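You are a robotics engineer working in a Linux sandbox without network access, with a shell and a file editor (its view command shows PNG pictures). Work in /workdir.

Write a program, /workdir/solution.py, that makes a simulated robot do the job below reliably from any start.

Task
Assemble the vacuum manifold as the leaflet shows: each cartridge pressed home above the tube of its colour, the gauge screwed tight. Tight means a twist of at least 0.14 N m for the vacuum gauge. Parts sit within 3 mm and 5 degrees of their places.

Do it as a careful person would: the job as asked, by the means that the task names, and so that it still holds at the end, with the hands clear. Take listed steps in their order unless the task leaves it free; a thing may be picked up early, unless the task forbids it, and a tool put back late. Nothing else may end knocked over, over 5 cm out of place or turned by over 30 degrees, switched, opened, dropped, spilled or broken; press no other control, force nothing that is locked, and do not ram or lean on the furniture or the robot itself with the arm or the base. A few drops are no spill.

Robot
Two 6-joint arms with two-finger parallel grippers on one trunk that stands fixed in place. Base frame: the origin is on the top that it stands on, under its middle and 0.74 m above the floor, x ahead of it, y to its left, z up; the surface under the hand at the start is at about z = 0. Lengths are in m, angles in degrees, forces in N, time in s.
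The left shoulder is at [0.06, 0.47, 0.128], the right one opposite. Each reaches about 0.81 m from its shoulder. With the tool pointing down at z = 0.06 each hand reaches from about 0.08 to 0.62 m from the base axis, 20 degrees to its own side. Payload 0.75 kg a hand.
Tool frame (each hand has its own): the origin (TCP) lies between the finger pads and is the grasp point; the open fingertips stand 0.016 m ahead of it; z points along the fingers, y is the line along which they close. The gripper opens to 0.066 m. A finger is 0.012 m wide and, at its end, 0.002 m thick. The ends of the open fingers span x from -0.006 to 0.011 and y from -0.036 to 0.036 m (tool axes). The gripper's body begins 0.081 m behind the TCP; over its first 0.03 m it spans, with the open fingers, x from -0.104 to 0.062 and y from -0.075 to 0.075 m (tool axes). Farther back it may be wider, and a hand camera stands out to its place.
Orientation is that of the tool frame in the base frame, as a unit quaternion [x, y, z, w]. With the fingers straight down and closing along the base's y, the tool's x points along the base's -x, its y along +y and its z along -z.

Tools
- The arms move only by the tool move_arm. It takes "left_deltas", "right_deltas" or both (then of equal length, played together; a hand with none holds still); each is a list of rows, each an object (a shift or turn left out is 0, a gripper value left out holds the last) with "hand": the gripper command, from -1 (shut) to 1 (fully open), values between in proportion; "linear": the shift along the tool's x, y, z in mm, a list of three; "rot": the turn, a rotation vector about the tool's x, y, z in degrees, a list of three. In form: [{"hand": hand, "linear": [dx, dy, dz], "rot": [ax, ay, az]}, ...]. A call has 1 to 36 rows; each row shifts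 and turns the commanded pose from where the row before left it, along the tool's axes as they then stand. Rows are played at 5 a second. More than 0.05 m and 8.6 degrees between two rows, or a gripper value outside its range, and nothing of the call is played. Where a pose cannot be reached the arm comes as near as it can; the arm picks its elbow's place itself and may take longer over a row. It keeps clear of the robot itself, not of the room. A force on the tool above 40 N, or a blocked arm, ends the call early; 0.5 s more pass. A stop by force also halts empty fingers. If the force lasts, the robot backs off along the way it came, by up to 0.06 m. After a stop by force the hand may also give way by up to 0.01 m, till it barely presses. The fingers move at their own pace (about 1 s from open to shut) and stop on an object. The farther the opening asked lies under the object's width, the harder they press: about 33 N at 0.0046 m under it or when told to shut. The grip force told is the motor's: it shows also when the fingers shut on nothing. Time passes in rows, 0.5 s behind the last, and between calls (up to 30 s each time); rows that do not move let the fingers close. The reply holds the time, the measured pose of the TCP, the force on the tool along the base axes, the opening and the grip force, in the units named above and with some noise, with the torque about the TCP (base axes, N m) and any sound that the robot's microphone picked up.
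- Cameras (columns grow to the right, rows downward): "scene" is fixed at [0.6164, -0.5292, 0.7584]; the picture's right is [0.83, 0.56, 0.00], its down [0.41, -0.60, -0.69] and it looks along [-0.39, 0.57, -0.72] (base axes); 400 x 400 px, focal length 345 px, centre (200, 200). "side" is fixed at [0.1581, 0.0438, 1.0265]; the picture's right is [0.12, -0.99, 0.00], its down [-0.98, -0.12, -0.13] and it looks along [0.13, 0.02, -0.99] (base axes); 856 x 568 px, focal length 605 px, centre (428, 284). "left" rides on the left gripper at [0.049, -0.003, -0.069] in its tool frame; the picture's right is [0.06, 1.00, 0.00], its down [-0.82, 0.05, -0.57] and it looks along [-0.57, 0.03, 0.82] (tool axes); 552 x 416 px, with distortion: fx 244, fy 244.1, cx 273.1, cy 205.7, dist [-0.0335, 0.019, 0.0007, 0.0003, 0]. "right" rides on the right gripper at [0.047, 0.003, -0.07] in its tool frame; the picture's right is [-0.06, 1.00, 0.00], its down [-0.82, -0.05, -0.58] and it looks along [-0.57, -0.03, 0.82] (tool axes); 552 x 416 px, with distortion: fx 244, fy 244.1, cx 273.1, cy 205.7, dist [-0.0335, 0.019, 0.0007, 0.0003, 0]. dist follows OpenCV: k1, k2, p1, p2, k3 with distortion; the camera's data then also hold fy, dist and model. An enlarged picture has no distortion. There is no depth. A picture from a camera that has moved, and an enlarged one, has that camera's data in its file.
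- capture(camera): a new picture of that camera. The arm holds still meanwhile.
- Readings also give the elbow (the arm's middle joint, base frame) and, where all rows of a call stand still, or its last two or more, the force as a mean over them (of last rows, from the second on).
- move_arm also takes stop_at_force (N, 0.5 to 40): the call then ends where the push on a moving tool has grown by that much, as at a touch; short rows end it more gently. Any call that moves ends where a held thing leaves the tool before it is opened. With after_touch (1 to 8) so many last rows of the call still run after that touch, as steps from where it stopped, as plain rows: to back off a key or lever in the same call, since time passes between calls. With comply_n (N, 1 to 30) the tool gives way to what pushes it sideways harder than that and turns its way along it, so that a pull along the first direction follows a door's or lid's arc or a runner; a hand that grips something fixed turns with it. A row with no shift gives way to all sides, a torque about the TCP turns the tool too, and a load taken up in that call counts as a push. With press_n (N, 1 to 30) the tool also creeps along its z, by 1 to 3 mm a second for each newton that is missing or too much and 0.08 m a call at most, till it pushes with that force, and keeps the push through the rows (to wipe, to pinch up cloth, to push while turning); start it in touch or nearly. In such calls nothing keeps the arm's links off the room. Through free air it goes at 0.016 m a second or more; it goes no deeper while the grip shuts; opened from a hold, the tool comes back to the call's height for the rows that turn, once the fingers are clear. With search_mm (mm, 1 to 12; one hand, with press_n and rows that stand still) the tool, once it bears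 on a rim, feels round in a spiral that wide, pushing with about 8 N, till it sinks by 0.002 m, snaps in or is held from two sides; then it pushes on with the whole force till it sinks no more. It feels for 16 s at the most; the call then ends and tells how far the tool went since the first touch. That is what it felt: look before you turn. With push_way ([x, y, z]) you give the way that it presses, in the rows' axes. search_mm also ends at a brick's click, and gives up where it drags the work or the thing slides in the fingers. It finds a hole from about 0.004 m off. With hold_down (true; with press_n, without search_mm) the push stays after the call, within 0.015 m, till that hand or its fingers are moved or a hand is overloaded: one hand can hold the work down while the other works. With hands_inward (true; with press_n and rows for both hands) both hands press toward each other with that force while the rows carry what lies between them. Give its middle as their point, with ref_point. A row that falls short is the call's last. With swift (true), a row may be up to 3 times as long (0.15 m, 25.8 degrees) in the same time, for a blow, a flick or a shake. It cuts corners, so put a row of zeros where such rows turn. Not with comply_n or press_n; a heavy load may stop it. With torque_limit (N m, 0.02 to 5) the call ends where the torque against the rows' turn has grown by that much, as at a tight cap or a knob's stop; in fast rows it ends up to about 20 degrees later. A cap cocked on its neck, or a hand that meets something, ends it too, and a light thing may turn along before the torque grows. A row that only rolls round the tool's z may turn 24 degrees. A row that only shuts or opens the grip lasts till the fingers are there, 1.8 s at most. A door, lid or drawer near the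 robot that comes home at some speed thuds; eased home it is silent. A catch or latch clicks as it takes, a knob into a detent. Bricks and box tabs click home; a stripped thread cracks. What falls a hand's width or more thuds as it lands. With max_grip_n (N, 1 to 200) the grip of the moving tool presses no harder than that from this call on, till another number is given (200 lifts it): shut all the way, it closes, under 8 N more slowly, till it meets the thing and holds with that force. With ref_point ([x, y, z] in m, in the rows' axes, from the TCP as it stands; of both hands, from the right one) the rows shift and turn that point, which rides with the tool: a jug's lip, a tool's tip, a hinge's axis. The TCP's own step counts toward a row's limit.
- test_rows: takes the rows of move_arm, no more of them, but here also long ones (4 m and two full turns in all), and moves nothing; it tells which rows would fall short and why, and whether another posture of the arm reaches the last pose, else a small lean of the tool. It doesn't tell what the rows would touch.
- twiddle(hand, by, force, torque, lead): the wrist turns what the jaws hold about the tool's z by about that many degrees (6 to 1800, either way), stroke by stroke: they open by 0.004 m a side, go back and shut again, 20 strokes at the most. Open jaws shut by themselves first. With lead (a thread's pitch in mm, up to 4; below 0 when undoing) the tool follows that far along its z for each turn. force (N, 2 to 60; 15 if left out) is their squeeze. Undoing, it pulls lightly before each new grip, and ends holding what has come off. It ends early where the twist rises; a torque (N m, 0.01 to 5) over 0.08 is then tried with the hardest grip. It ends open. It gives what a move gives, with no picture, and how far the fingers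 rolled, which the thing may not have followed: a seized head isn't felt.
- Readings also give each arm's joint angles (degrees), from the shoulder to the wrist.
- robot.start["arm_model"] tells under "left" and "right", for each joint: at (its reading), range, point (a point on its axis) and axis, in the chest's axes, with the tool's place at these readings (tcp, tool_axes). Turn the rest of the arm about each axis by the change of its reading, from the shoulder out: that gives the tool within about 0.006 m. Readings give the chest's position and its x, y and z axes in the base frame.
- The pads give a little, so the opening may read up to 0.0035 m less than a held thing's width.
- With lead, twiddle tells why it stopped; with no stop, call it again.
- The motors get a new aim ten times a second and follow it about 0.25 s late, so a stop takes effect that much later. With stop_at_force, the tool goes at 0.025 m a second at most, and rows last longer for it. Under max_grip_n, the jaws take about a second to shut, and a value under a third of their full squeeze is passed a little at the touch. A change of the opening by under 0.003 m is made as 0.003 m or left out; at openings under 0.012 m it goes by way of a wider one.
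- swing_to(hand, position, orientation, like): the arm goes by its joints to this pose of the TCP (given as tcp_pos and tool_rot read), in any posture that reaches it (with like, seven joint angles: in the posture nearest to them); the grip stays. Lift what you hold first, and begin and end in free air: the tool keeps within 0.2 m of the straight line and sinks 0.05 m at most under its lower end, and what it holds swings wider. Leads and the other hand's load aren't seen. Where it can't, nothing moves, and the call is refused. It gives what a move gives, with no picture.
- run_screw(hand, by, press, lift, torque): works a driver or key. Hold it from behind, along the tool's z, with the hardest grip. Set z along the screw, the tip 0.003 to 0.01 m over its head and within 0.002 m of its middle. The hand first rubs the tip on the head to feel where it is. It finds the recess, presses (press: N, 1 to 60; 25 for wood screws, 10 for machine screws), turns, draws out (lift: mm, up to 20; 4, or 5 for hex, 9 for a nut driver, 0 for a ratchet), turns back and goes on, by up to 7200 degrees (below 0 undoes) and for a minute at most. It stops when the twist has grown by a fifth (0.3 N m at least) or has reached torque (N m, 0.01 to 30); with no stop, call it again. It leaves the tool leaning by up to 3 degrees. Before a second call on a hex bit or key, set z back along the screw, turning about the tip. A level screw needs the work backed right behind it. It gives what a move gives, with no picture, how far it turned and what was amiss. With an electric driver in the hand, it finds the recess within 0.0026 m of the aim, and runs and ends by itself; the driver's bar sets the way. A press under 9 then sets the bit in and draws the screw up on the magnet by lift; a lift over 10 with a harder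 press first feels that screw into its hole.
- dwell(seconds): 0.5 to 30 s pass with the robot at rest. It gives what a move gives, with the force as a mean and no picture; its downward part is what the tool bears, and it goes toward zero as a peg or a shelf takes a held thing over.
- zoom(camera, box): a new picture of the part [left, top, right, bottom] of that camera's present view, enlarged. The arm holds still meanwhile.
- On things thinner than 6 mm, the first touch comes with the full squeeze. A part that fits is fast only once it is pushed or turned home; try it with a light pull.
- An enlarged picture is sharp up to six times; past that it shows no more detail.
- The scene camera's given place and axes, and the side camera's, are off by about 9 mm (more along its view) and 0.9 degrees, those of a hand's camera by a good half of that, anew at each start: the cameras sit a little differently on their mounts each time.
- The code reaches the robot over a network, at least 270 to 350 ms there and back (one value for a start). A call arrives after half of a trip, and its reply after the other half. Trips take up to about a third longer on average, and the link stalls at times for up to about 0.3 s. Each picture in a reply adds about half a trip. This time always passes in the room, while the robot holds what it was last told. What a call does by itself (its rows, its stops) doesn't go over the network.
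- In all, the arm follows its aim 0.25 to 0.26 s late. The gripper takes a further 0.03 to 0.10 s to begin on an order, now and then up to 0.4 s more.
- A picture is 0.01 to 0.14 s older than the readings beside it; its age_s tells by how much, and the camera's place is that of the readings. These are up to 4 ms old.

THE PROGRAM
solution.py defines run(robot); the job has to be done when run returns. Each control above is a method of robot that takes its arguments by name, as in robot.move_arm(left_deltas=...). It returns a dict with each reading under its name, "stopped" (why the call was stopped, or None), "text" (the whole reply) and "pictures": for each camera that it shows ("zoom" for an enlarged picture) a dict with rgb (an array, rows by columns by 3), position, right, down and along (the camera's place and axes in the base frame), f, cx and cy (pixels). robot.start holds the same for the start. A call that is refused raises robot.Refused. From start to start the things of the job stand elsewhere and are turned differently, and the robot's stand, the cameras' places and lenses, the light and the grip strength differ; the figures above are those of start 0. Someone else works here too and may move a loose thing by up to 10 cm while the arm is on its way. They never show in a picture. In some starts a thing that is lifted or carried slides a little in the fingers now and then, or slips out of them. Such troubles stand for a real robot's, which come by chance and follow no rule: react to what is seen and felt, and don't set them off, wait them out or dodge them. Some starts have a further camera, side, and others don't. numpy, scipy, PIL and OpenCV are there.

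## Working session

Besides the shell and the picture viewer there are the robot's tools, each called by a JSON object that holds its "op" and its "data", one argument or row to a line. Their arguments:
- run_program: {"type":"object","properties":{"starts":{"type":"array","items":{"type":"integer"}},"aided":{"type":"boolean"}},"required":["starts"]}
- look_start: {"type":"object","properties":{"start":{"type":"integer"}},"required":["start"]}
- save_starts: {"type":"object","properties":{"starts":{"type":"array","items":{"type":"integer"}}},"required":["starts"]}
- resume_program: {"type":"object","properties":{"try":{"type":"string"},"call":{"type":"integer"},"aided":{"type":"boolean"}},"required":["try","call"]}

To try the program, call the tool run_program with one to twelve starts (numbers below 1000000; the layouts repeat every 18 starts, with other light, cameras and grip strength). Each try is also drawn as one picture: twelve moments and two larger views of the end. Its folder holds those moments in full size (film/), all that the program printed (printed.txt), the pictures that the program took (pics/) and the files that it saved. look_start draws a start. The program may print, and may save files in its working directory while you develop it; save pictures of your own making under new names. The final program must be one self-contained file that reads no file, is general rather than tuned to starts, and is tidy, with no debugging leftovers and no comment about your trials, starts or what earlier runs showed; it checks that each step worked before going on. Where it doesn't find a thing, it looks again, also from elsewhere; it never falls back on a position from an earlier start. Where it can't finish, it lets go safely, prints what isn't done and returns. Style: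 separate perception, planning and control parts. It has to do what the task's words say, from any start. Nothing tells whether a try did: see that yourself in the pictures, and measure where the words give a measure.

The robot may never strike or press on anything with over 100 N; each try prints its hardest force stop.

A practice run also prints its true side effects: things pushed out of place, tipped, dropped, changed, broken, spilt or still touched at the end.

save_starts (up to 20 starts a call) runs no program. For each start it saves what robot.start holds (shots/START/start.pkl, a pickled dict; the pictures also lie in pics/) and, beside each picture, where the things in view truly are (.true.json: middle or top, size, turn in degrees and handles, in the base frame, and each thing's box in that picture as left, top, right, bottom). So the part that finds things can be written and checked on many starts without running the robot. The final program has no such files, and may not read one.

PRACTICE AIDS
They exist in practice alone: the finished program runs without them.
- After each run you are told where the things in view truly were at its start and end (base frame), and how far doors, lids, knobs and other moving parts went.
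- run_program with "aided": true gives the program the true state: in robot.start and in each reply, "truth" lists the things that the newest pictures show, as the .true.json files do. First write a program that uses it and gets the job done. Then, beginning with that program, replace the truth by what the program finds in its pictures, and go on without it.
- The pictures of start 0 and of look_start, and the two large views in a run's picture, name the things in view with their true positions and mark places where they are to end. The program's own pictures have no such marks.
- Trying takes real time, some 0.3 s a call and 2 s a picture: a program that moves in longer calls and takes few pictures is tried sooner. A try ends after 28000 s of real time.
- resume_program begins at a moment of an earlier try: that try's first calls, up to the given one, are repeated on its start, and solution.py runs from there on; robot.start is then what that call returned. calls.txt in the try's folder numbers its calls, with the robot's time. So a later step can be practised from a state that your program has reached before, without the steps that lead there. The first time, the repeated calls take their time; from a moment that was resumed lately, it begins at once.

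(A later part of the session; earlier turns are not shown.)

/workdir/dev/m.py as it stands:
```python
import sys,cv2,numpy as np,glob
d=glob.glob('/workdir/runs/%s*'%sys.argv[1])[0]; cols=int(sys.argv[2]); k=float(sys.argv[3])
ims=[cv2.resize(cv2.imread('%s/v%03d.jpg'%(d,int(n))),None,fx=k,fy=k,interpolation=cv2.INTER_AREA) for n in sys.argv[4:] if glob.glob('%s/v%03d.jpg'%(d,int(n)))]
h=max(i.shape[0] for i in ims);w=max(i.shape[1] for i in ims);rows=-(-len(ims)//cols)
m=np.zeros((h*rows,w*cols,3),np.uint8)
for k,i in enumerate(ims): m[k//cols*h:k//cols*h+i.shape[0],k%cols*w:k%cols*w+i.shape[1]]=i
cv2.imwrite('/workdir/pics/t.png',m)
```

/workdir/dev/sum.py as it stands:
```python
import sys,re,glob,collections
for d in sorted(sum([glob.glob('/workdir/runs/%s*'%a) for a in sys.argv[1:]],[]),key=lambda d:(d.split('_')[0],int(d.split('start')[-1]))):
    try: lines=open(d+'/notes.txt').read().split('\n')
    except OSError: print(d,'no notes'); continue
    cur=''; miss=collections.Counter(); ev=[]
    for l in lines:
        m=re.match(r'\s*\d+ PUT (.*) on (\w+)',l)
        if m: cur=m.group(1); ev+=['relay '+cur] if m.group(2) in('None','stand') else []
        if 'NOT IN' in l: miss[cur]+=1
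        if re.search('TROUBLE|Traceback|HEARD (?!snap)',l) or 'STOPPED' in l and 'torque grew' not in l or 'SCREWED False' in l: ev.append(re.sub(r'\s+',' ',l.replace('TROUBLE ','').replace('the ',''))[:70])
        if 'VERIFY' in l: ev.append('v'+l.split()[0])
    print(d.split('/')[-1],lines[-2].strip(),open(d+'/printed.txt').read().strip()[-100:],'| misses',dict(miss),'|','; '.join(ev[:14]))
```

{"op": "run_program", "data": {
  "starts": [72,73,74,75,76,77,78,79,80,81,82,83]
}}

```text
start 72: the program ran to its end; ended at 837 s after 412 calls; force stops 0; side effects: none; picture: runs/039_start72/film.png
truly, at the start (base frame, m): manifold tank middle [0.391, 0.036, 0.053], turned 95.0 degrees; collection rack middle [0.508, 0.219, 0.042], turned 94.0 degrees; manifold lid middle [0.276, 0.257, 0.016], turned -95.0 degrees; red collection tube middle [0.287, -0.218, 0.042], turned -84.0 degrees; yellow collection tube middle [0.292, -0.268, 0.042], turned -84.0 degrees; blue collection tube middle [0.282, -0.168, 0.042], turned -84.0 degrees; vacuum gauge middle [0.327, -0.32, 0.04], turned -84.0 degrees; red cartridge middle [0.285, -0.063, 0.009], turned 41.0 degrees; yellow cartridge middle [0.273, 0.076, 0.008], turned 50.0 degrees; blue cartridge middle [0.473, -0.055, 0.009], turned 89.0 degrees; cartridge stand middle [0.32, -0.245, 0.016], turned -84.0 degrees; leaflet middle [0.659, 0.108, 0.133], turned -92.0 degrees
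truly, at the end (base frame, m): manifold tank middle [0.391, 0.037, 0.053], turned 95.0 degrees; collection rack middle [0.393, 0.027, 0.056], turned 95.0 degrees; manifold lid middle [0.391, 0.026, 0.116], turned 95.0 degrees; red collection tube middle [0.4, -0.041, 0.057], turned -126.0 degrees; yellow collection tube middle [0.396, -0.007, 0.057], turned -126.0 degrees; blue collection tube middle [0.393, 0.027, 0.057], turned -157.0 degrees; vacuum gauge middle [0.385, 0.096, 0.14], turned 154.0 degrees; red cartridge middle [0.397, -0.041, 0.157], turned -47.0 degrees; yellow cartridge middle [0.394, -0.008, 0.157], turned 75.0 degrees; blue cartridge middle [0.391, 0.026, 0.157], turned 176.0 degrees; cartridge stand middle [0.319, -0.245, 0.016], turned -84.0 degrees; glassware stand middle [0.215, -0.88, 0.017], turned -90.0 degrees
The manifold is assembled.

start 73: the program ran to its end; ended at 800 s after 397 calls; force stops 0; side effects: none; picture: runs/039_start73/film.png
truly, at the start (base frame, m): manifold tank middle [0.254, -0.043, 0.053], turned 87.0 degrees; collection rack middle [0.531, 0.261, 0.042], turned -138.0 degrees; manifold lid middle [0.038, 0.158, 0.016], turned 134.0 degrees; red collection tube middle [0.243, -0.321, 0.042], turned -78.0 degrees; yellow collection tube middle [0.253, -0.37, 0.042], turned -78.0 degrees; blue collection tube middle [0.232, -0.272, 0.042], turned -78.0 degrees; vacuum gauge middle [0.294, -0.418, 0.04], turned -78.0 degrees; red cartridge middle [0.385, -0.132, 0.008], turned -24.0 degrees; yellow cartridge middle [0.403, 0.008, 0.009], turned -153.0 degrees; blue cartridge middle [0.113, -0.002, 0.009], turned 133.0 degrees; cartridge stand middle [0.278, -0.344, 0.016],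 turned -78.0 degrees; leaflet middle [0.605, -0.095, 0.133], turned -99.0 degrees
truly, at the end (base frame, m): manifold tank middle [0.254, -0.043, 0.053], turned 87.0 degrees; collection rack middle [0.252, -0.053, 0.056], turned 87.0 degrees; manifold lid middle [0.252, -0.053, 0.116], turned 87.0 degrees; red collection tube middle [0.248, -0.12, 0.057], turned -122.0 degrees; yellow collection tube middle [0.25, -0.086, 0.057], turned -113.0 degrees; blue collection tube middle [0.253, -0.052, 0.057], turned 47.0 degrees; vacuum gauge middle [0.256, 0.017, 0.14], turned -23.0 degrees; red cartridge middle [0.248, -0.121, 0.157], turned -55.0 degrees; yellow cartridge middle [0.25, -0.087, 0.157], turned -149.0 degrees; blue cartridge middle [0.251, -0.053, 0.157], turned 31.0 degrees; cartridge stand middle [0.277, -0.345, 0.016], turned -78.0 degrees
The manifold is assembled.

start 74: the program ran to its end; ended at 795 s after 393 calls; force stops 0; side effects: none; picture: runs/039_start74/film.png
truly, at the start (base frame, m): manifold tank middle [0.267, 0.031, 0.053], turned -109.0 degrees; collection rack middle [0.337, 0.336, 0.042], turned -63.0 degrees; manifold lid middle [0.059, 0.256, 0.016], turned 31.0 degrees; red collection tube middle [0.207, -0.254, 0.042], turned -76.0 degrees; yellow collection tube middle [0.219, -0.303, 0.042], turned -76.0 degrees; blue collection tube middle [0.194, -0.206, 0.042], turned -76.0 degrees; vacuum gauge middle [0.261, -0.349, 0.04], turned -76.0 degrees; red cartridge middle [0.127, 0.0, 0.009], turned 169.0 degrees; yellow cartridge middle [0.067, -0.275, 0.009], turned 71.0 degrees; blue cartridge middle [0.388, -0.099, 0.009], turned 98.0 degrees; cartridge stand middle [0.243, -0.276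, 0.016], turned -76.0 degrees; leaflet middle [0.56, -0.042, 0.133], turned -96.0 degrees
truly, at the end (base frame, m): manifold tank middle [0.267, 0.031, 0.053], turned -109.0 degrees; collection rack middle [0.271, 0.043, 0.056], turned -108.0 degrees; manifold lid middle [0.271, 0.043, 0.116], turned -109.0 degrees; red collection tube middle [0.293, 0.108, 0.057], turned -65.0 degrees; yellow collection tube middle [0.282, 0.076, 0.057], turned -48.0 degrees; blue collection tube middle [0.27, 0.043, 0.057], turned -68.0 degrees; vacuum gauge middle [0.248, -0.024, 0.14], turned -38.0 degrees; red cartridge middle [0.292, 0.107, 0.157], turned 52.0 degrees; yellow cartridge middle [0.282, 0.075, 0.157], turned -38.0 degrees; blue cartridge middle [0.271, 0.043, 0.156], turned -20.0 degrees; cartridge stand middle [0.241, -0.279, 0.016], turned -76.0 degrees; top plate middle [0.225, 0.815, 0.014], turned -84.0 degrees
The manifold is assembled.

start 75: the program ran to its end; ended at 813 s after 417 calls; force stops 0; side effects: none; picture: runs/039_start75/film.png
truly, at the start (base frame, m): manifold tank middle [0.198, 0.039, 0.053], turned -7.0 degrees; collection rack middle [0.384, 0.392, 0.042], turned 113.0 degrees; manifold lid middle [0.155, 0.294, 0.016], turned 19.0 degrees; red collection tube middle [0.271, -0.191, 0.042], turned -97.0 degrees; yellow collection tube middle [0.265, -0.241, 0.042], turned -97.0 degrees; blue collection tube middle [0.277, -0.142, 0.042], turned -97.0 degrees; vacuum gauge middle [0.289, -0.299, 0.04], turned -97.0 degrees; red cartridge middle [0.305, -0.379, 0.009], turned -91.0 degrees; yellow cartridge middle [0.18, -0.227, 0.009], turned -55.0 degrees; blue cartridge middle [0.09, -0.067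, 0.009], turned -35.0 degrees; leaflet middle [0.506, -0.039, 0.133], turned -90.0 degrees; cartridge stand middle [0.298, -0.225, 0.016], turned -97.0 degrees
truly, at the end (base frame, m): manifold tank middle [0.198, 0.039, 0.053], turned -7.0 degrees; collection rack middle [0.189, 0.042, 0.056], turned -7.0 degrees; manifold lid middle [0.188, 0.04, 0.116], turned -7.0 degrees; red collection tube middle [0.122, 0.05, 0.057], turned -77.0 degrees; yellow collection tube middle [0.155, 0.046, 0.057], turned -67.0 degrees; blue collection tube middle [0.19, 0.042, 0.057], turned -67.0 degrees; vacuum gauge middle [0.257, 0.032, 0.14], turned -55.0 degrees; red cartridge middle [0.12, 0.048, 0.157], turned -73.0 degrees; yellow cartridge middle [0.154, 0.044, 0.157], turned -33.0 degrees; blue cartridge middle [0.187, 0.04, 0.157], turned 69.0 degrees; cartridge stand middle [0.296, -0.225, 0.016], turned -97.0 degrees; top plate middle [0.225, 0.865, 0.014], turned -84.0 degrees
The manifold is assembled.

start 76: the program ran to its end; ended at 830 s after 397 calls; force stops 0; side effects: none; picture: runs/039_start76/film.png
truly, at the start (base frame, m): manifold tank middle [0.22, -0.005, 0.053], turned -5.0 degrees; collection rack middle [0.268, 0.396, 0.042], turned 36.0 degrees; manifold lid middle [0.112, 0.268, 0.016], turned 93.0 degrees; red collection tube middle [0.265, -0.225, 0.042], turned -90.0 degrees; yellow collection tube middle [0.265, -0.275, 0.042], turned -90.0 degrees; blue collection tube middle [0.265, -0.175, 0.042], turned -90.0 degrees; vacuum gauge middle [0.295, -0.33, 0.04], turned -90.0 degrees; red cartridge middle [0.102, -0.263, 0.009], turned 122.0 degrees; yellow cartridge middle [0.36, 0.116, 0.009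], turned -30.0 degrees; blue cartridge middle [0.442, -0.121, 0.009], turned -65.0 degrees; cartridge stand middle [0.295, -0.255, 0.016], turned -90.0 degrees; leaflet middle [0.615, -0.055, 0.133], turned -85.0 degrees
truly, at the end (base frame, m): manifold tank middle [0.22, -0.005, 0.053], turned -5.0 degrees; collection rack middle [0.21, -0.005, 0.056], turned -4.0 degrees; manifold lid middle [0.209, -0.003, 0.116], turned -4.0 degrees; red collection tube middle [0.143, 0.0, 0.057], turned -62.0 degrees; yellow collection tube middle [0.177, -0.003, 0.057], turned -54.0 degrees; blue collection tube middle [0.211, -0.005, 0.057], turned -65.0 degrees; vacuum gauge middle [0.279, -0.009, 0.14], turned -54.0 degrees; red cartridge middle [0.141, 0.002, 0.157], turned -37.0 degrees; yellow cartridge middle [0.175, 0.0, 0.157], turned 47.0 degrees; blue cartridge middle [0.209, -0.003, 0.157], turned -49.0 degrees; cartridge stand middle [0.293, -0.256, 0.016], turned -90.0 degrees; top plate middle [0.275, 0.865, 0.014], turned -84.0 degrees; glassware stand middle [0.165, -0.88, 0.017], turned -90.0 degrees
The manifold is assembled.

start 77: the program ran to its end; ended at 826 s after 432 calls; force stops 0; side effects: none; picture: runs/039_start77/film.png
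truly, at the start (base frame, m): manifold tank middle [0.391, 0.137, 0.053], turned -98.0 degrees; collection rack middle [0.503, 0.381, 0.042], turned 41.0 degrees; manifold lid middle [0.157, 0.292, 0.016], turned -19.0 degrees; red collection tube middle [0.198, -0.06, 0.042], turned -104.0 degrees; yellow collection tube middle [0.186, -0.109, 0.042], turned -104.0 degrees; blue collection tube middle [0.211, -0.012, 0.042], turned -104.0 degrees; vacuum gauge middle [0.201, -0.169, 0.04], turned -104.0 degrees; red cartridge middle [0.386, -0.137, 0.009], turned 8.0 degrees; yellow cartridge middle [0.254, 0.135, 0.008], turned 117.0 degrees; blue cartridge middle [0.31, -0.051, 0.008], turned -45.0 degrees; leaflet middle [0.637, 0.03, 0.133], turned -85.0 degrees; cartridge stand middle [0.22, -0.097, 0.016], turned -104.0 degrees; glassware stand middle [0.215, -0.83, 0.017], turned -90.0 degrees
truly, at the end (base frame, m): manifold tank middle [0.39, 0.137, 0.053], turned -98.0 degrees; collection rack middle [0.391, 0.147, 0.056], turned -98.0 degrees; manifold lid middle [0.391, 0.149, 0.116], turned -98.0 degrees; red collection tube middle [0.401, 0.215, 0.057], turned 142.0 degrees; yellow collection tube middle [0.397, 0.18, 0.057], turned -37.0 degrees; blue collection tube middle [0.39, 0.147, 0.057], turned -52.0 degrees; vacuum gauge middle [0.381, 0.08, 0.14], turned -76.0 degrees; red cartridge middle [0.401, 0.216, 0.157], turned -156.0 degrees; yellow cartridge middle [0.396, 0.183, 0.157], turned -173.0 degrees; blue cartridge middle [0.392, 0.149, 0.157], turned -142.0 degrees; glassware stand middle [0.215, -0.83, 0.017], turned -90.0 degrees
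The manifold is assembled.

start 78: the program ran to its end; ended at 876 s after 451 calls; force stops 0; side effects: none; picture: runs/039_start78/film.png
truly, at the start (base frame, m): manifold tank middle [0.319, -0.054, 0.053], turned 135.0 degrees; collection rack middle [0.371, 0.304, 0.042], turned 42.0 degrees; manifold lid middle [0.182, 0.116, 0.016], turned -180.0 degrees; red collection tube middle [0.295, -0.291, 0.042], turned -91.0 degrees; yellow collection tube middle [0.294, -0.341, 0.042], turned -91.0 degrees; blue collection tube middle [0.297, -0.241, 0.042], turned -91.0 degrees; vacuum gauge middle [0.323, -0.396, 0.04], turned -91.0 degrees; red cartridge middle [0.218, -0.346, 0.009], turned 109.0 degrees; yellow cartridge middle [0.161, -0.332, 0.009], turned 106.0 degrees; blue cartridge middle [0.086, -0.15, 0.009], turned -36.0 degrees; cartridge stand middle [0.325, -0.321, 0.016], turned -91.0 degrees
truly, at the end (base frame, m): manifold tank middle [0.319, -0.053, 0.053], turned 135.0 degrees; collection rack middle [0.326, -0.059, 0.056], turned 135.0 degrees; manifold lid middle [0.326, -0.06, 0.116], turned 135.0 degrees; red collection tube middle [0.373, -0.107, 0.057], turned -86.0 degrees; yellow collection tube middle [0.35, -0.083, 0.057], turned -75.0 degrees; blue collection tube middle [0.326, -0.06, 0.057], turned -94.0 degrees; vacuum gauge middle [0.276, -0.011, 0.14], turned -45.0 degrees; red cartridge middle [0.374, -0.108, 0.157], turned -49.0 degrees; yellow cartridge middle [0.35, -0.084, 0.157], turned -144.0 degrees; blue cartridge middle [0.326, -0.06, 0.157], turned -167.0 degrees; cartridge stand middle [0.323, -0.323, 0.016], turned -91.0 degrees; top plate middle [0.225, 0.815, 0.014],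 turned -84.0 degrees
The manifold is assembled.

start 79: the program ran to its end; ended at 845 s after 417 calls; force stops 0; side effects: none; picture: runs/039_start79/film.png
truly, at the start (base frame, m): manifold tank middle [0.28, 0.079, 0.053], turned 1.0 degrees; collection rack middle [0.381, 0.356, 0.042], turned -76.0 degrees; manifold lid middle [0.102, 0.291, 0.016], turned -145.0 degrees; red collection tube middle [0.187, -0.213, 0.042], turned -88.0 degrees; yellow collection tube middle [0.188, -0.263, 0.042], turned -88.0 degrees; blue collection tube middle [0.185, -0.163, 0.042], turned -88.0 degrees; vacuum gauge middle [0.22, -0.317, 0.04], turned -88.0 degrees; red cartridge middle [0.347, -0.121, 0.009], turned 149.0 degrees; yellow cartridge middle [0.125, -0.028, 0.009], turned 68.0 degrees; blue cartridge middle [0.419, -0.184, 0.009], turned -86.0 degrees; cartridge stand middle [0.217, -0.242, 0.016], turned -88.0 degrees; leaflet middle [0.607, 0.03, 0.133], turned -84.0 degrees
truly, at the end (base frame, m): manifold tank middle [0.28, 0.08, 0.053], turned 1.0 degrees; collection rack middle [0.269, 0.078, 0.056], turned 1.0 degrees; manifold lid middle [0.27, 0.079, 0.116], turned 2.0 degrees; red collection tube middle [0.2, 0.076, 0.057], turned -74.0 degrees; yellow collection tube middle [0.234, 0.078, 0.057], turned -59.0 degrees; blue collection tube middle [0.268, 0.077, 0.057], turned -70.0 degrees; vacuum gauge middle [0.339, 0.081, 0.14], turned -89.0 degrees; red cartridge middle [0.202, 0.077, 0.157], turned -47.0 degrees; yellow cartridge middle [0.236, 0.078, 0.157], turned -42.0 degrees; blue cartridge middle [0.27, 0.079, 0.157], turned -60.0 degrees; cartridge stand middle [0.217, -0.243, 0.016], turned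 -88.0 degrees; glassware stand middle [0.165, -0.83, 0.017], turned -90.0 degrees
The manifold is assembled.

start 80: the program ran to its end; ended at 4121 s after 1598 calls; force stops 0; side effects: none; picture: runs/039_start80/film.png
truly, at the start (base frame, m): manifold tank middle [0.328, 0.063, 0.053], turned 94.0 degrees; collection rack middle [0.447, 0.372, 0.042], turned -101.0 degrees; manifold lid middle [0.076, 0.207, 0.016], turned -120.0 degrees; red collection tube middle [0.223, -0.18, 0.042], turned -94.0 degrees; yellow collection tube middle [0.22, -0.23, 0.042], turned -94.0 degrees; blue collection tube middle [0.226, -0.13, 0.042], turned -94.0 degrees; vacuum gauge middle [0.246, -0.287, 0.04], turned -94.0 degrees; red cartridge middle [0.444, 0.075, 0.009], turned 96.0 degrees; yellow cartridge middle [0.449, -0.258, 0.009], turned -170.0 degrees; blue cartridge middle [0.384, -0.156, 0.009], turned -50.0 degrees; cartridge stand middle [0.251, -0.212, 0.016], turned -94.0 degrees; leaflet middle [0.602, 0.009, 0.133], turned -90.0 degrees
truly, at the end (base frame, m): manifold tank middle [0.328, 0.063, 0.053], turned 94.0 degrees; collection rack middle [0.327, 0.053, 0.056], turned 94.0 degrees; manifold lid middle [0.193, 0.003, 0.015], turned 88.0 degrees; red collection tube middle [0.33, -0.014, 0.057], turned -146.0 degrees; yellow collection tube middle [0.328, 0.019, 0.057], turned -147.0 degrees; blue collection tube middle [0.326, 0.054, 0.057], turned 164.0 degrees; vacuum gauge middle [0.246, -0.288, 0.04], turned -93.0 degrees; red cartridge middle [0.444, 0.075, 0.009], turned 96.0 degrees; yellow cartridge middle [0.449, -0.258, 0.009], turned -170.0 degrees; blue cartridge middle [0.384, -0.156, 0.009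], turned -50.0 degrees; glassware stand middle [0.165, -0.83, 0.017], turned -90.0 degrees; cartridge stand middle [0.25, -0.214, 0.016], turned -93.0 degrees
Stopped: the lid cannot be found. Not done: lid, gauge, red cartridge, yellow cartridge, blue cartridge.

start 81: the program ran to its end; ended at 797 s after 385 calls; force stops 0; side effects: none; picture: runs/039_start81/film.png
truly, at the start (base frame, m): manifold tank middle [0.299, 0.038, 0.053], turned 0.0 degrees; collection rack middle [0.443, 0.198, 0.042], turned -92.0 degrees; manifold lid middle [0.173, 0.249, 0.016], turned -78.0 degrees; red collection tube middle [0.23, -0.237, 0.042], turned -101.0 degrees; yellow collection tube middle [0.221, -0.286, 0.042], turned -101.0 degrees; blue collection tube middle [0.24, -0.188, 0.042], turned -101.0 degrees; vacuum gauge middle [0.239, -0.346, 0.04], turned -101.0 degrees; red cartridge middle [0.227, -0.087, 0.009], turned -94.0 degrees; yellow cartridge middle [0.356, -0.073, 0.009], turned 129.0 degrees; blue cartridge middle [0.383, -0.165, 0.009], turned 5.0 degrees; cartridge stand middle [0.254, -0.273, 0.016], turned -101.0 degrees; leaflet middle [0.605, -0.01, 0.133], turned -90.0 degrees
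truly, at the end (base frame, m): manifold tank middle [0.299, 0.039, 0.053], turned 0.0 degrees; collection rack middle [0.287, 0.04, 0.056], turned 0.0 degrees; manifold lid middle [0.288, 0.039, 0.116], turned 0.0 degrees; red collection tube middle [0.219, 0.04, 0.057], turned -70.0 degrees; yellow collection tube middle [0.253, 0.039, 0.057], turned -60.0 degrees; blue collection tube middle [0.287, 0.041, 0.057], turned -71.0 degrees; vacuum gauge middle [0.358, 0.04, 0.14], turned -90.0 degrees; red cartridge middle [0.22, 0.039, 0.157], turned -152.0 degrees; yellow cartridge middle [0.254, 0.039, 0.157], turned -22.0 degrees; blue cartridge middle [0.288, 0.039, 0.157], turned -34.0 degrees; cartridge stand middle [0.253, -0.273, 0.016], turned -101.0 degrees; top plate middle [0.275, 0.865, 0.014], turned -84.0 degrees; glassware stand middle [0.165, -0.88, 0.017], turned -90.0 degrees
The manifold is assembled.

start 82: the program ran to its end; ended at 805 s after 397 calls; force stops 0; side effects: none; picture: runs/039_start82/film.png
truly, at the start (base frame, m): manifold tank middle [0.251, -0.09, 0.053], turned 21.0 degrees; collection rack middle [0.299, 0.115, 0.042], turned 35.0 degrees; manifold lid middle [0.115, 0.125, 0.016], turned 80.0 degrees; red collection tube middle [0.215, -0.275, 0.042], turned -90.0 degrees; yellow collection tube middle [0.215, -0.325, 0.042], turned -90.0 degrees; blue collection tube middle [0.215, -0.225, 0.042], turned -90.0 degrees; vacuum gauge middle [0.245, -0.38, 0.04], turned -90.0 degrees; red cartridge middle [0.082, -0.228, 0.009], turned -165.0 degrees; yellow cartridge middle [0.381, -0.379, 0.009], turned -69.0 degrees; blue cartridge middle [0.363, -0.261, 0.009], turned 49.0 degrees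; cartridge stand middle [0.245, -0.305, 0.016], turned -90.0 degrees; top plate middle [0.225, 0.815, 0.014], turned -84.0 degrees
truly, at the end (base frame, m): manifold tank middle [0.252, -0.09, 0.053], turned 21.0 degrees; collection rack middle [0.242, -0.093, 0.056], turned 21.0 degrees; manifold lid middle [0.241, -0.095, 0.116], turned 20.0 degrees; red collection tube middle [0.178, -0.116, 0.057], turned -29.0 degrees; yellow collection tube middle [0.21, -0.105, 0.057], turned -30.0 degrees; blue collection tube middle [0.242, -0.092, 0.057], turned -39.0 degrees; vacuum gauge middle [0.307, -0.071, 0.14], turned -57.0 degrees; red cartridge middle [0.177, -0.119, 0.157], turned 151.0 degrees; yellow cartridge middle [0.209, -0.107, 0.157], turned -19.0 degrees; blue cartridge middle [0.241, -0.095, 0.157], turned -41.0 degrees; cartridge stand middle [0.244, -0.306, 0.016], turned -90.0 degrees; top plate middle [0.225, 0.815, 0.014], turned -84.0 degrees; purple sodium ball middle [0.275, 0.912, 0.034], turned -90.0 degrees
The manifold is assembled.

start 83: the program ran to its end; ended at 765 s after 371 calls; force stops 0; side effects: none; picture: runs/039_start83/film.png
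truly, at the start (base frame, m): manifold tank middle [0.293, -0.083, 0.053], turned -23.0 degrees; collection rack middle [0.404, 0.167, 0.042], turned -79.0 degrees; manifold lid middle [0.228, 0.077, 0.016], turned -12.0 degrees; red collection tube middle [0.305, -0.269, 0.042], turned -93.0 degrees; yellow collection tube middle [0.303, -0.319, 0.042], turned -93.0 degrees; blue collection tube middle [0.308, -0.219, 0.042], turned -93.0 degrees; vacuum gauge middle [0.331, -0.375, 0.04], turned -93.0 degrees; red cartridge middle [0.26, -0.51, 0.009], turned -75.0 degrees; yellow cartridge middle [0.113, -0.156, 0.009], turned 111.0 degrees; blue cartridge middle [0.217, -0.331, 0.009], turned -39.0 degrees; cartridge stand middle [0.334, -0.3, 0.016], turned -93.0 degrees
truly, at the end (base frame, m): manifold tank middle [0.293, -0.083, 0.053], turned -23.0 degrees; collection rack middle [0.283, -0.077, 0.056], turned -23.0 degrees; manifold lid middle [0.283, -0.078, 0.116], turned -23.0 degrees; red collection tube middle [0.22, -0.051, 0.057], turned -63.0 degrees; yellow collection tube middle [0.252, -0.064, 0.057], turned -53.0 degrees; blue collection tube middle [0.284, -0.077, 0.057], turned -72.0 degrees; vacuum gauge middle [0.348, -0.105, 0.14], turned -61.0 degrees; red cartridge middle [0.221, -0.051, 0.157], turned -174.0 degrees; yellow cartridge middle [0.252, -0.064, 0.157], turned -63.0 degrees; blue cartridge middle [0.283, -0.078, 0.157], turned -35.0 degrees; cartridge stand middle [0.331, -0.301, 0.016], turned -93.0 degrees; top plate middle [0.275, 0.815, 0.014], turned -84.0 degrees
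The manifold is assembled.
```

```bash
cd /workdir; python3 dev/sum.py 039 | cut -c1-330; sed -n '/STATE blue_tube/,$p' runs/039_start80/notes.txt | head -50 | cut -c1-170
```

```text
039_start72 412 END t=837 The manifold is assembled. | misses {} | v339
039_start73 397 END t=800 The manifold is assembled. | misses {} | 306 there is no free way for right arm; relay yellow cartridge; v356
039_start74 393 END t=794 The manifold is assembled. | misses {} | 
039_start75 417 END t=813 The manifold is assembled. | misses {'yellow cartridge': 2} | 
039_start76 397 END t=830 The manifold is assembled. | misses {} | 
039_start77 432 END t=826 The manifold is assembled. | misses {} | v157; v164; 173 lid is not where it was; v177; v186; v390
039_start78 451 END t=876 The manifold is assembled. | misses {'lid': 2} |  49 STOPPED: stopped in row 10 (left hand): held thing left tool; comm;  49 rack slipped out of fingers; v52;  66 rack cannot be put in its place as it is held; relay rack
039_start79 417 END t=845 The manifold is assembled. | misses {} | 
039_start80 1598 END t=4121 ped: the lid cannot be found. Not done: lid, gauge, red cartridge, yellow cartridge, blue cartridge. | misses {} | 187 STOPPED: stopped in row 29 (left hand): held thing left tool; comm; 187 lid slipped out of fingers; v198; v220; v240; v243; v256; 259 no hand can bring lid to its place; v269; v284; v
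039_start81 385 END t=796 The manifold is assembled. | misses {} | 
039_start82 397 END t=805 The manifold is assembled. | misses {} | v42;  53 rack is not where it was; v64
039_start83 371 END t=765 The manifold is assembled. | misses {} | 
174 STATE blue_tube
174 TAKE left lid t=339 lean 0 open 66 cost 0.1
179   l see lid q0.81 n184 moved [ 0.1 -1.1 -0.1] [-0.4  0.1  0. ]
180   slide 38: off [1.2 0.2 2. ] 0.2° F [ 0.8 -2.6  3.3]
181   l see lid q0.78 n184 moved [-0.   0.   0.1] [-0.2  0.1 -0. ]
182   slide 24: off [-0.1 -0.7  1.1] 0.3° F [-0.2 -1.4  4.4]
183   grip 0 -> 57.4 32.6
184   slide 35: off [-0.5  3.2 -4. ] 0.8° F [ 0.3 -1.2 -9.2]
185   choose lid 0 slid [ 0.4 -0.2  0.2] [-0.3 -0.2  0.2] 
185 PUT lid on tank t=364 h 0 open 66 cost 0.3
187    STOPPED: stopped in row 29 (left hand): the held thing left the tool; the commanded pose is now the measured one
187 TROUBLE the lid slipped out of the fingers
187 FIND lid t=372
190   l see stand q0.84 n103 moved [-0.2 -0.9  1.6] [-0.2  0.1  0.1]
190   l see tank q0.79 n73 moved [ 0.7 -0.3  0.1] [ 0.  -0.1 -0.1]
190   l see red cartridge q0.75 n67 moved [-0.1  0.3 -0.3] [0.  0.1 0.2]
190   l see yellow cartridge q0.62 n62 moved [ 0.2 -0.   0.1] [-0. -0.  0.]
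190   l see blue cartridge q0.67 n49 moved [-0.1  0.1 -0.5] [ 0.1  0.  -0.1]
190   l see leaflet q0.98 n58 moved [0.  0.  0.1] [-0. -0. -0.]
190   discover lid False 
191   choose lid False  
192   choose lid False  
192   choose lid False  
197   r see stand q0.72 n20 moved [-2.  -0.1  0.2] [-0.   0.3  0. ]
197   r see tank q0.88 n113 moved [0.  0.5 0.8] [ 0.1 -0.1  0. ]
197   r see blue cartridge q0.78 n33 moved [0.4 0.3 0.1] [-0.  -0.   0.1]
197   discover lid False 
198   choose lid 3  
198 VERIFY lid t=394
203   l MISS lid q0.06 n51
203   l MISS lid q0.14 n50
206   l MISS lid q0.12 n46
206   l MISS lid q0.10 n49
211   r MISS lid q0.19 n37
211   r MISS lid q0.23 n40
216   l see stand q0.84 n21 moved [-0.3  0.1  0.1] [-0.  0. -0.]
216   l see tank q0.70 n121 moved [ 0.2  0.2 -0.3] [-0.1 -0.  -0.1]
216   l see red cartridge q0.74 n32 moved [-0.3 -0.1 -0.2] [-0.   0.   0.3]
216   l see yellow cartridge q0.59 n70 moved [0.4 0.1 0.6] [-0.1 -0.1  0.1]
216   l see blue cartridge q0.54 n51 moved [-0.1  0.  -0.5] [ 0.1  0.  -0.1]
216   l see leaflet q0.76 n136 moved [-0.  0.  0.] [-0.  0.  0.]
216   discover lid False 
216   choose lid False  
219   l see stand q0.80 n70 moved [-0.8  0.8 -0.6] [ 0.1  0.  -0. ]
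219   l see tank q0.85 n46 moved [0.3 0.2 0.2] [ 0.  -0.1 -0. ]
219   l see red cartridge q0.74 n61 moved [-0.1  0.2 -0.2] [ 0.  0. -0.]
219   l see yellow cartridge q0.54 n78 moved [0.2 0.  0.2] [-0. -0.  0.]
219   l see blue cartridge q0.68 n51 moved [-0.1 -0.  -0.1] [ 0.   0.  -0.1]
219   l see leaflet q0.72 n216 moved [-0.   0.1  0.1] [0. 0. 0.]
219   discover lid False 
```

```bash
cd /workdir; python3 dev/m.py 039_start80 3 0.45 190 191 197 198 216 219; grep -E "choose lid [0-9]|VERIFY|TROUBLE|discover lid True|see lid" runs/039_start80/notes.txt | sed -n '4,40p' | cut -c1-140
```

```text
187 TROUBLE the lid slipped out of the fingers
198   choose lid 3  
198 VERIFY lid t=394
220   choose lid 3  
220 VERIFY lid t=455
240   choose lid 0  
240 VERIFY lid t=506
243   l see lid q0.65 n80 moved [-22.9  -3.4   0.2] [ 0.   0.1 -3.4]
243 VERIFY lid t=518
256 VERIFY tank t=547
259 TROUBLE no hand can bring the lid to its place
269   choose lid 3  
269 VERIFY lid t=569
284   choose lid 2  
284 VERIFY lid t=602
301   choose lid 3  
301 VERIFY lid t=646
309   r see lid q0.71 n36 moved [-14.7  -7.3  -0.2] [-0.1  0.1 -1.1]
309 VERIFY lid t=668
320 VERIFY tank t=689
323 TROUBLE no hand can bring the lid to its place
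327   choose lid 0  
327 VERIFY lid t=698
365   choose lid 4  
365 VERIFY lid t=789
386   choose lid 4  
386 VERIFY lid t=844
412   choose lid 2  
412 VERIFY lid t=915
431   choose lid 2  
431 VERIFY lid t=964
448   choose lid 0  
448 VERIFY lid t=1010
481   choose lid 0  
481 VERIFY lid t=1099
498 TROUBLE the lid cannot be found
509   choose lid 1  
```

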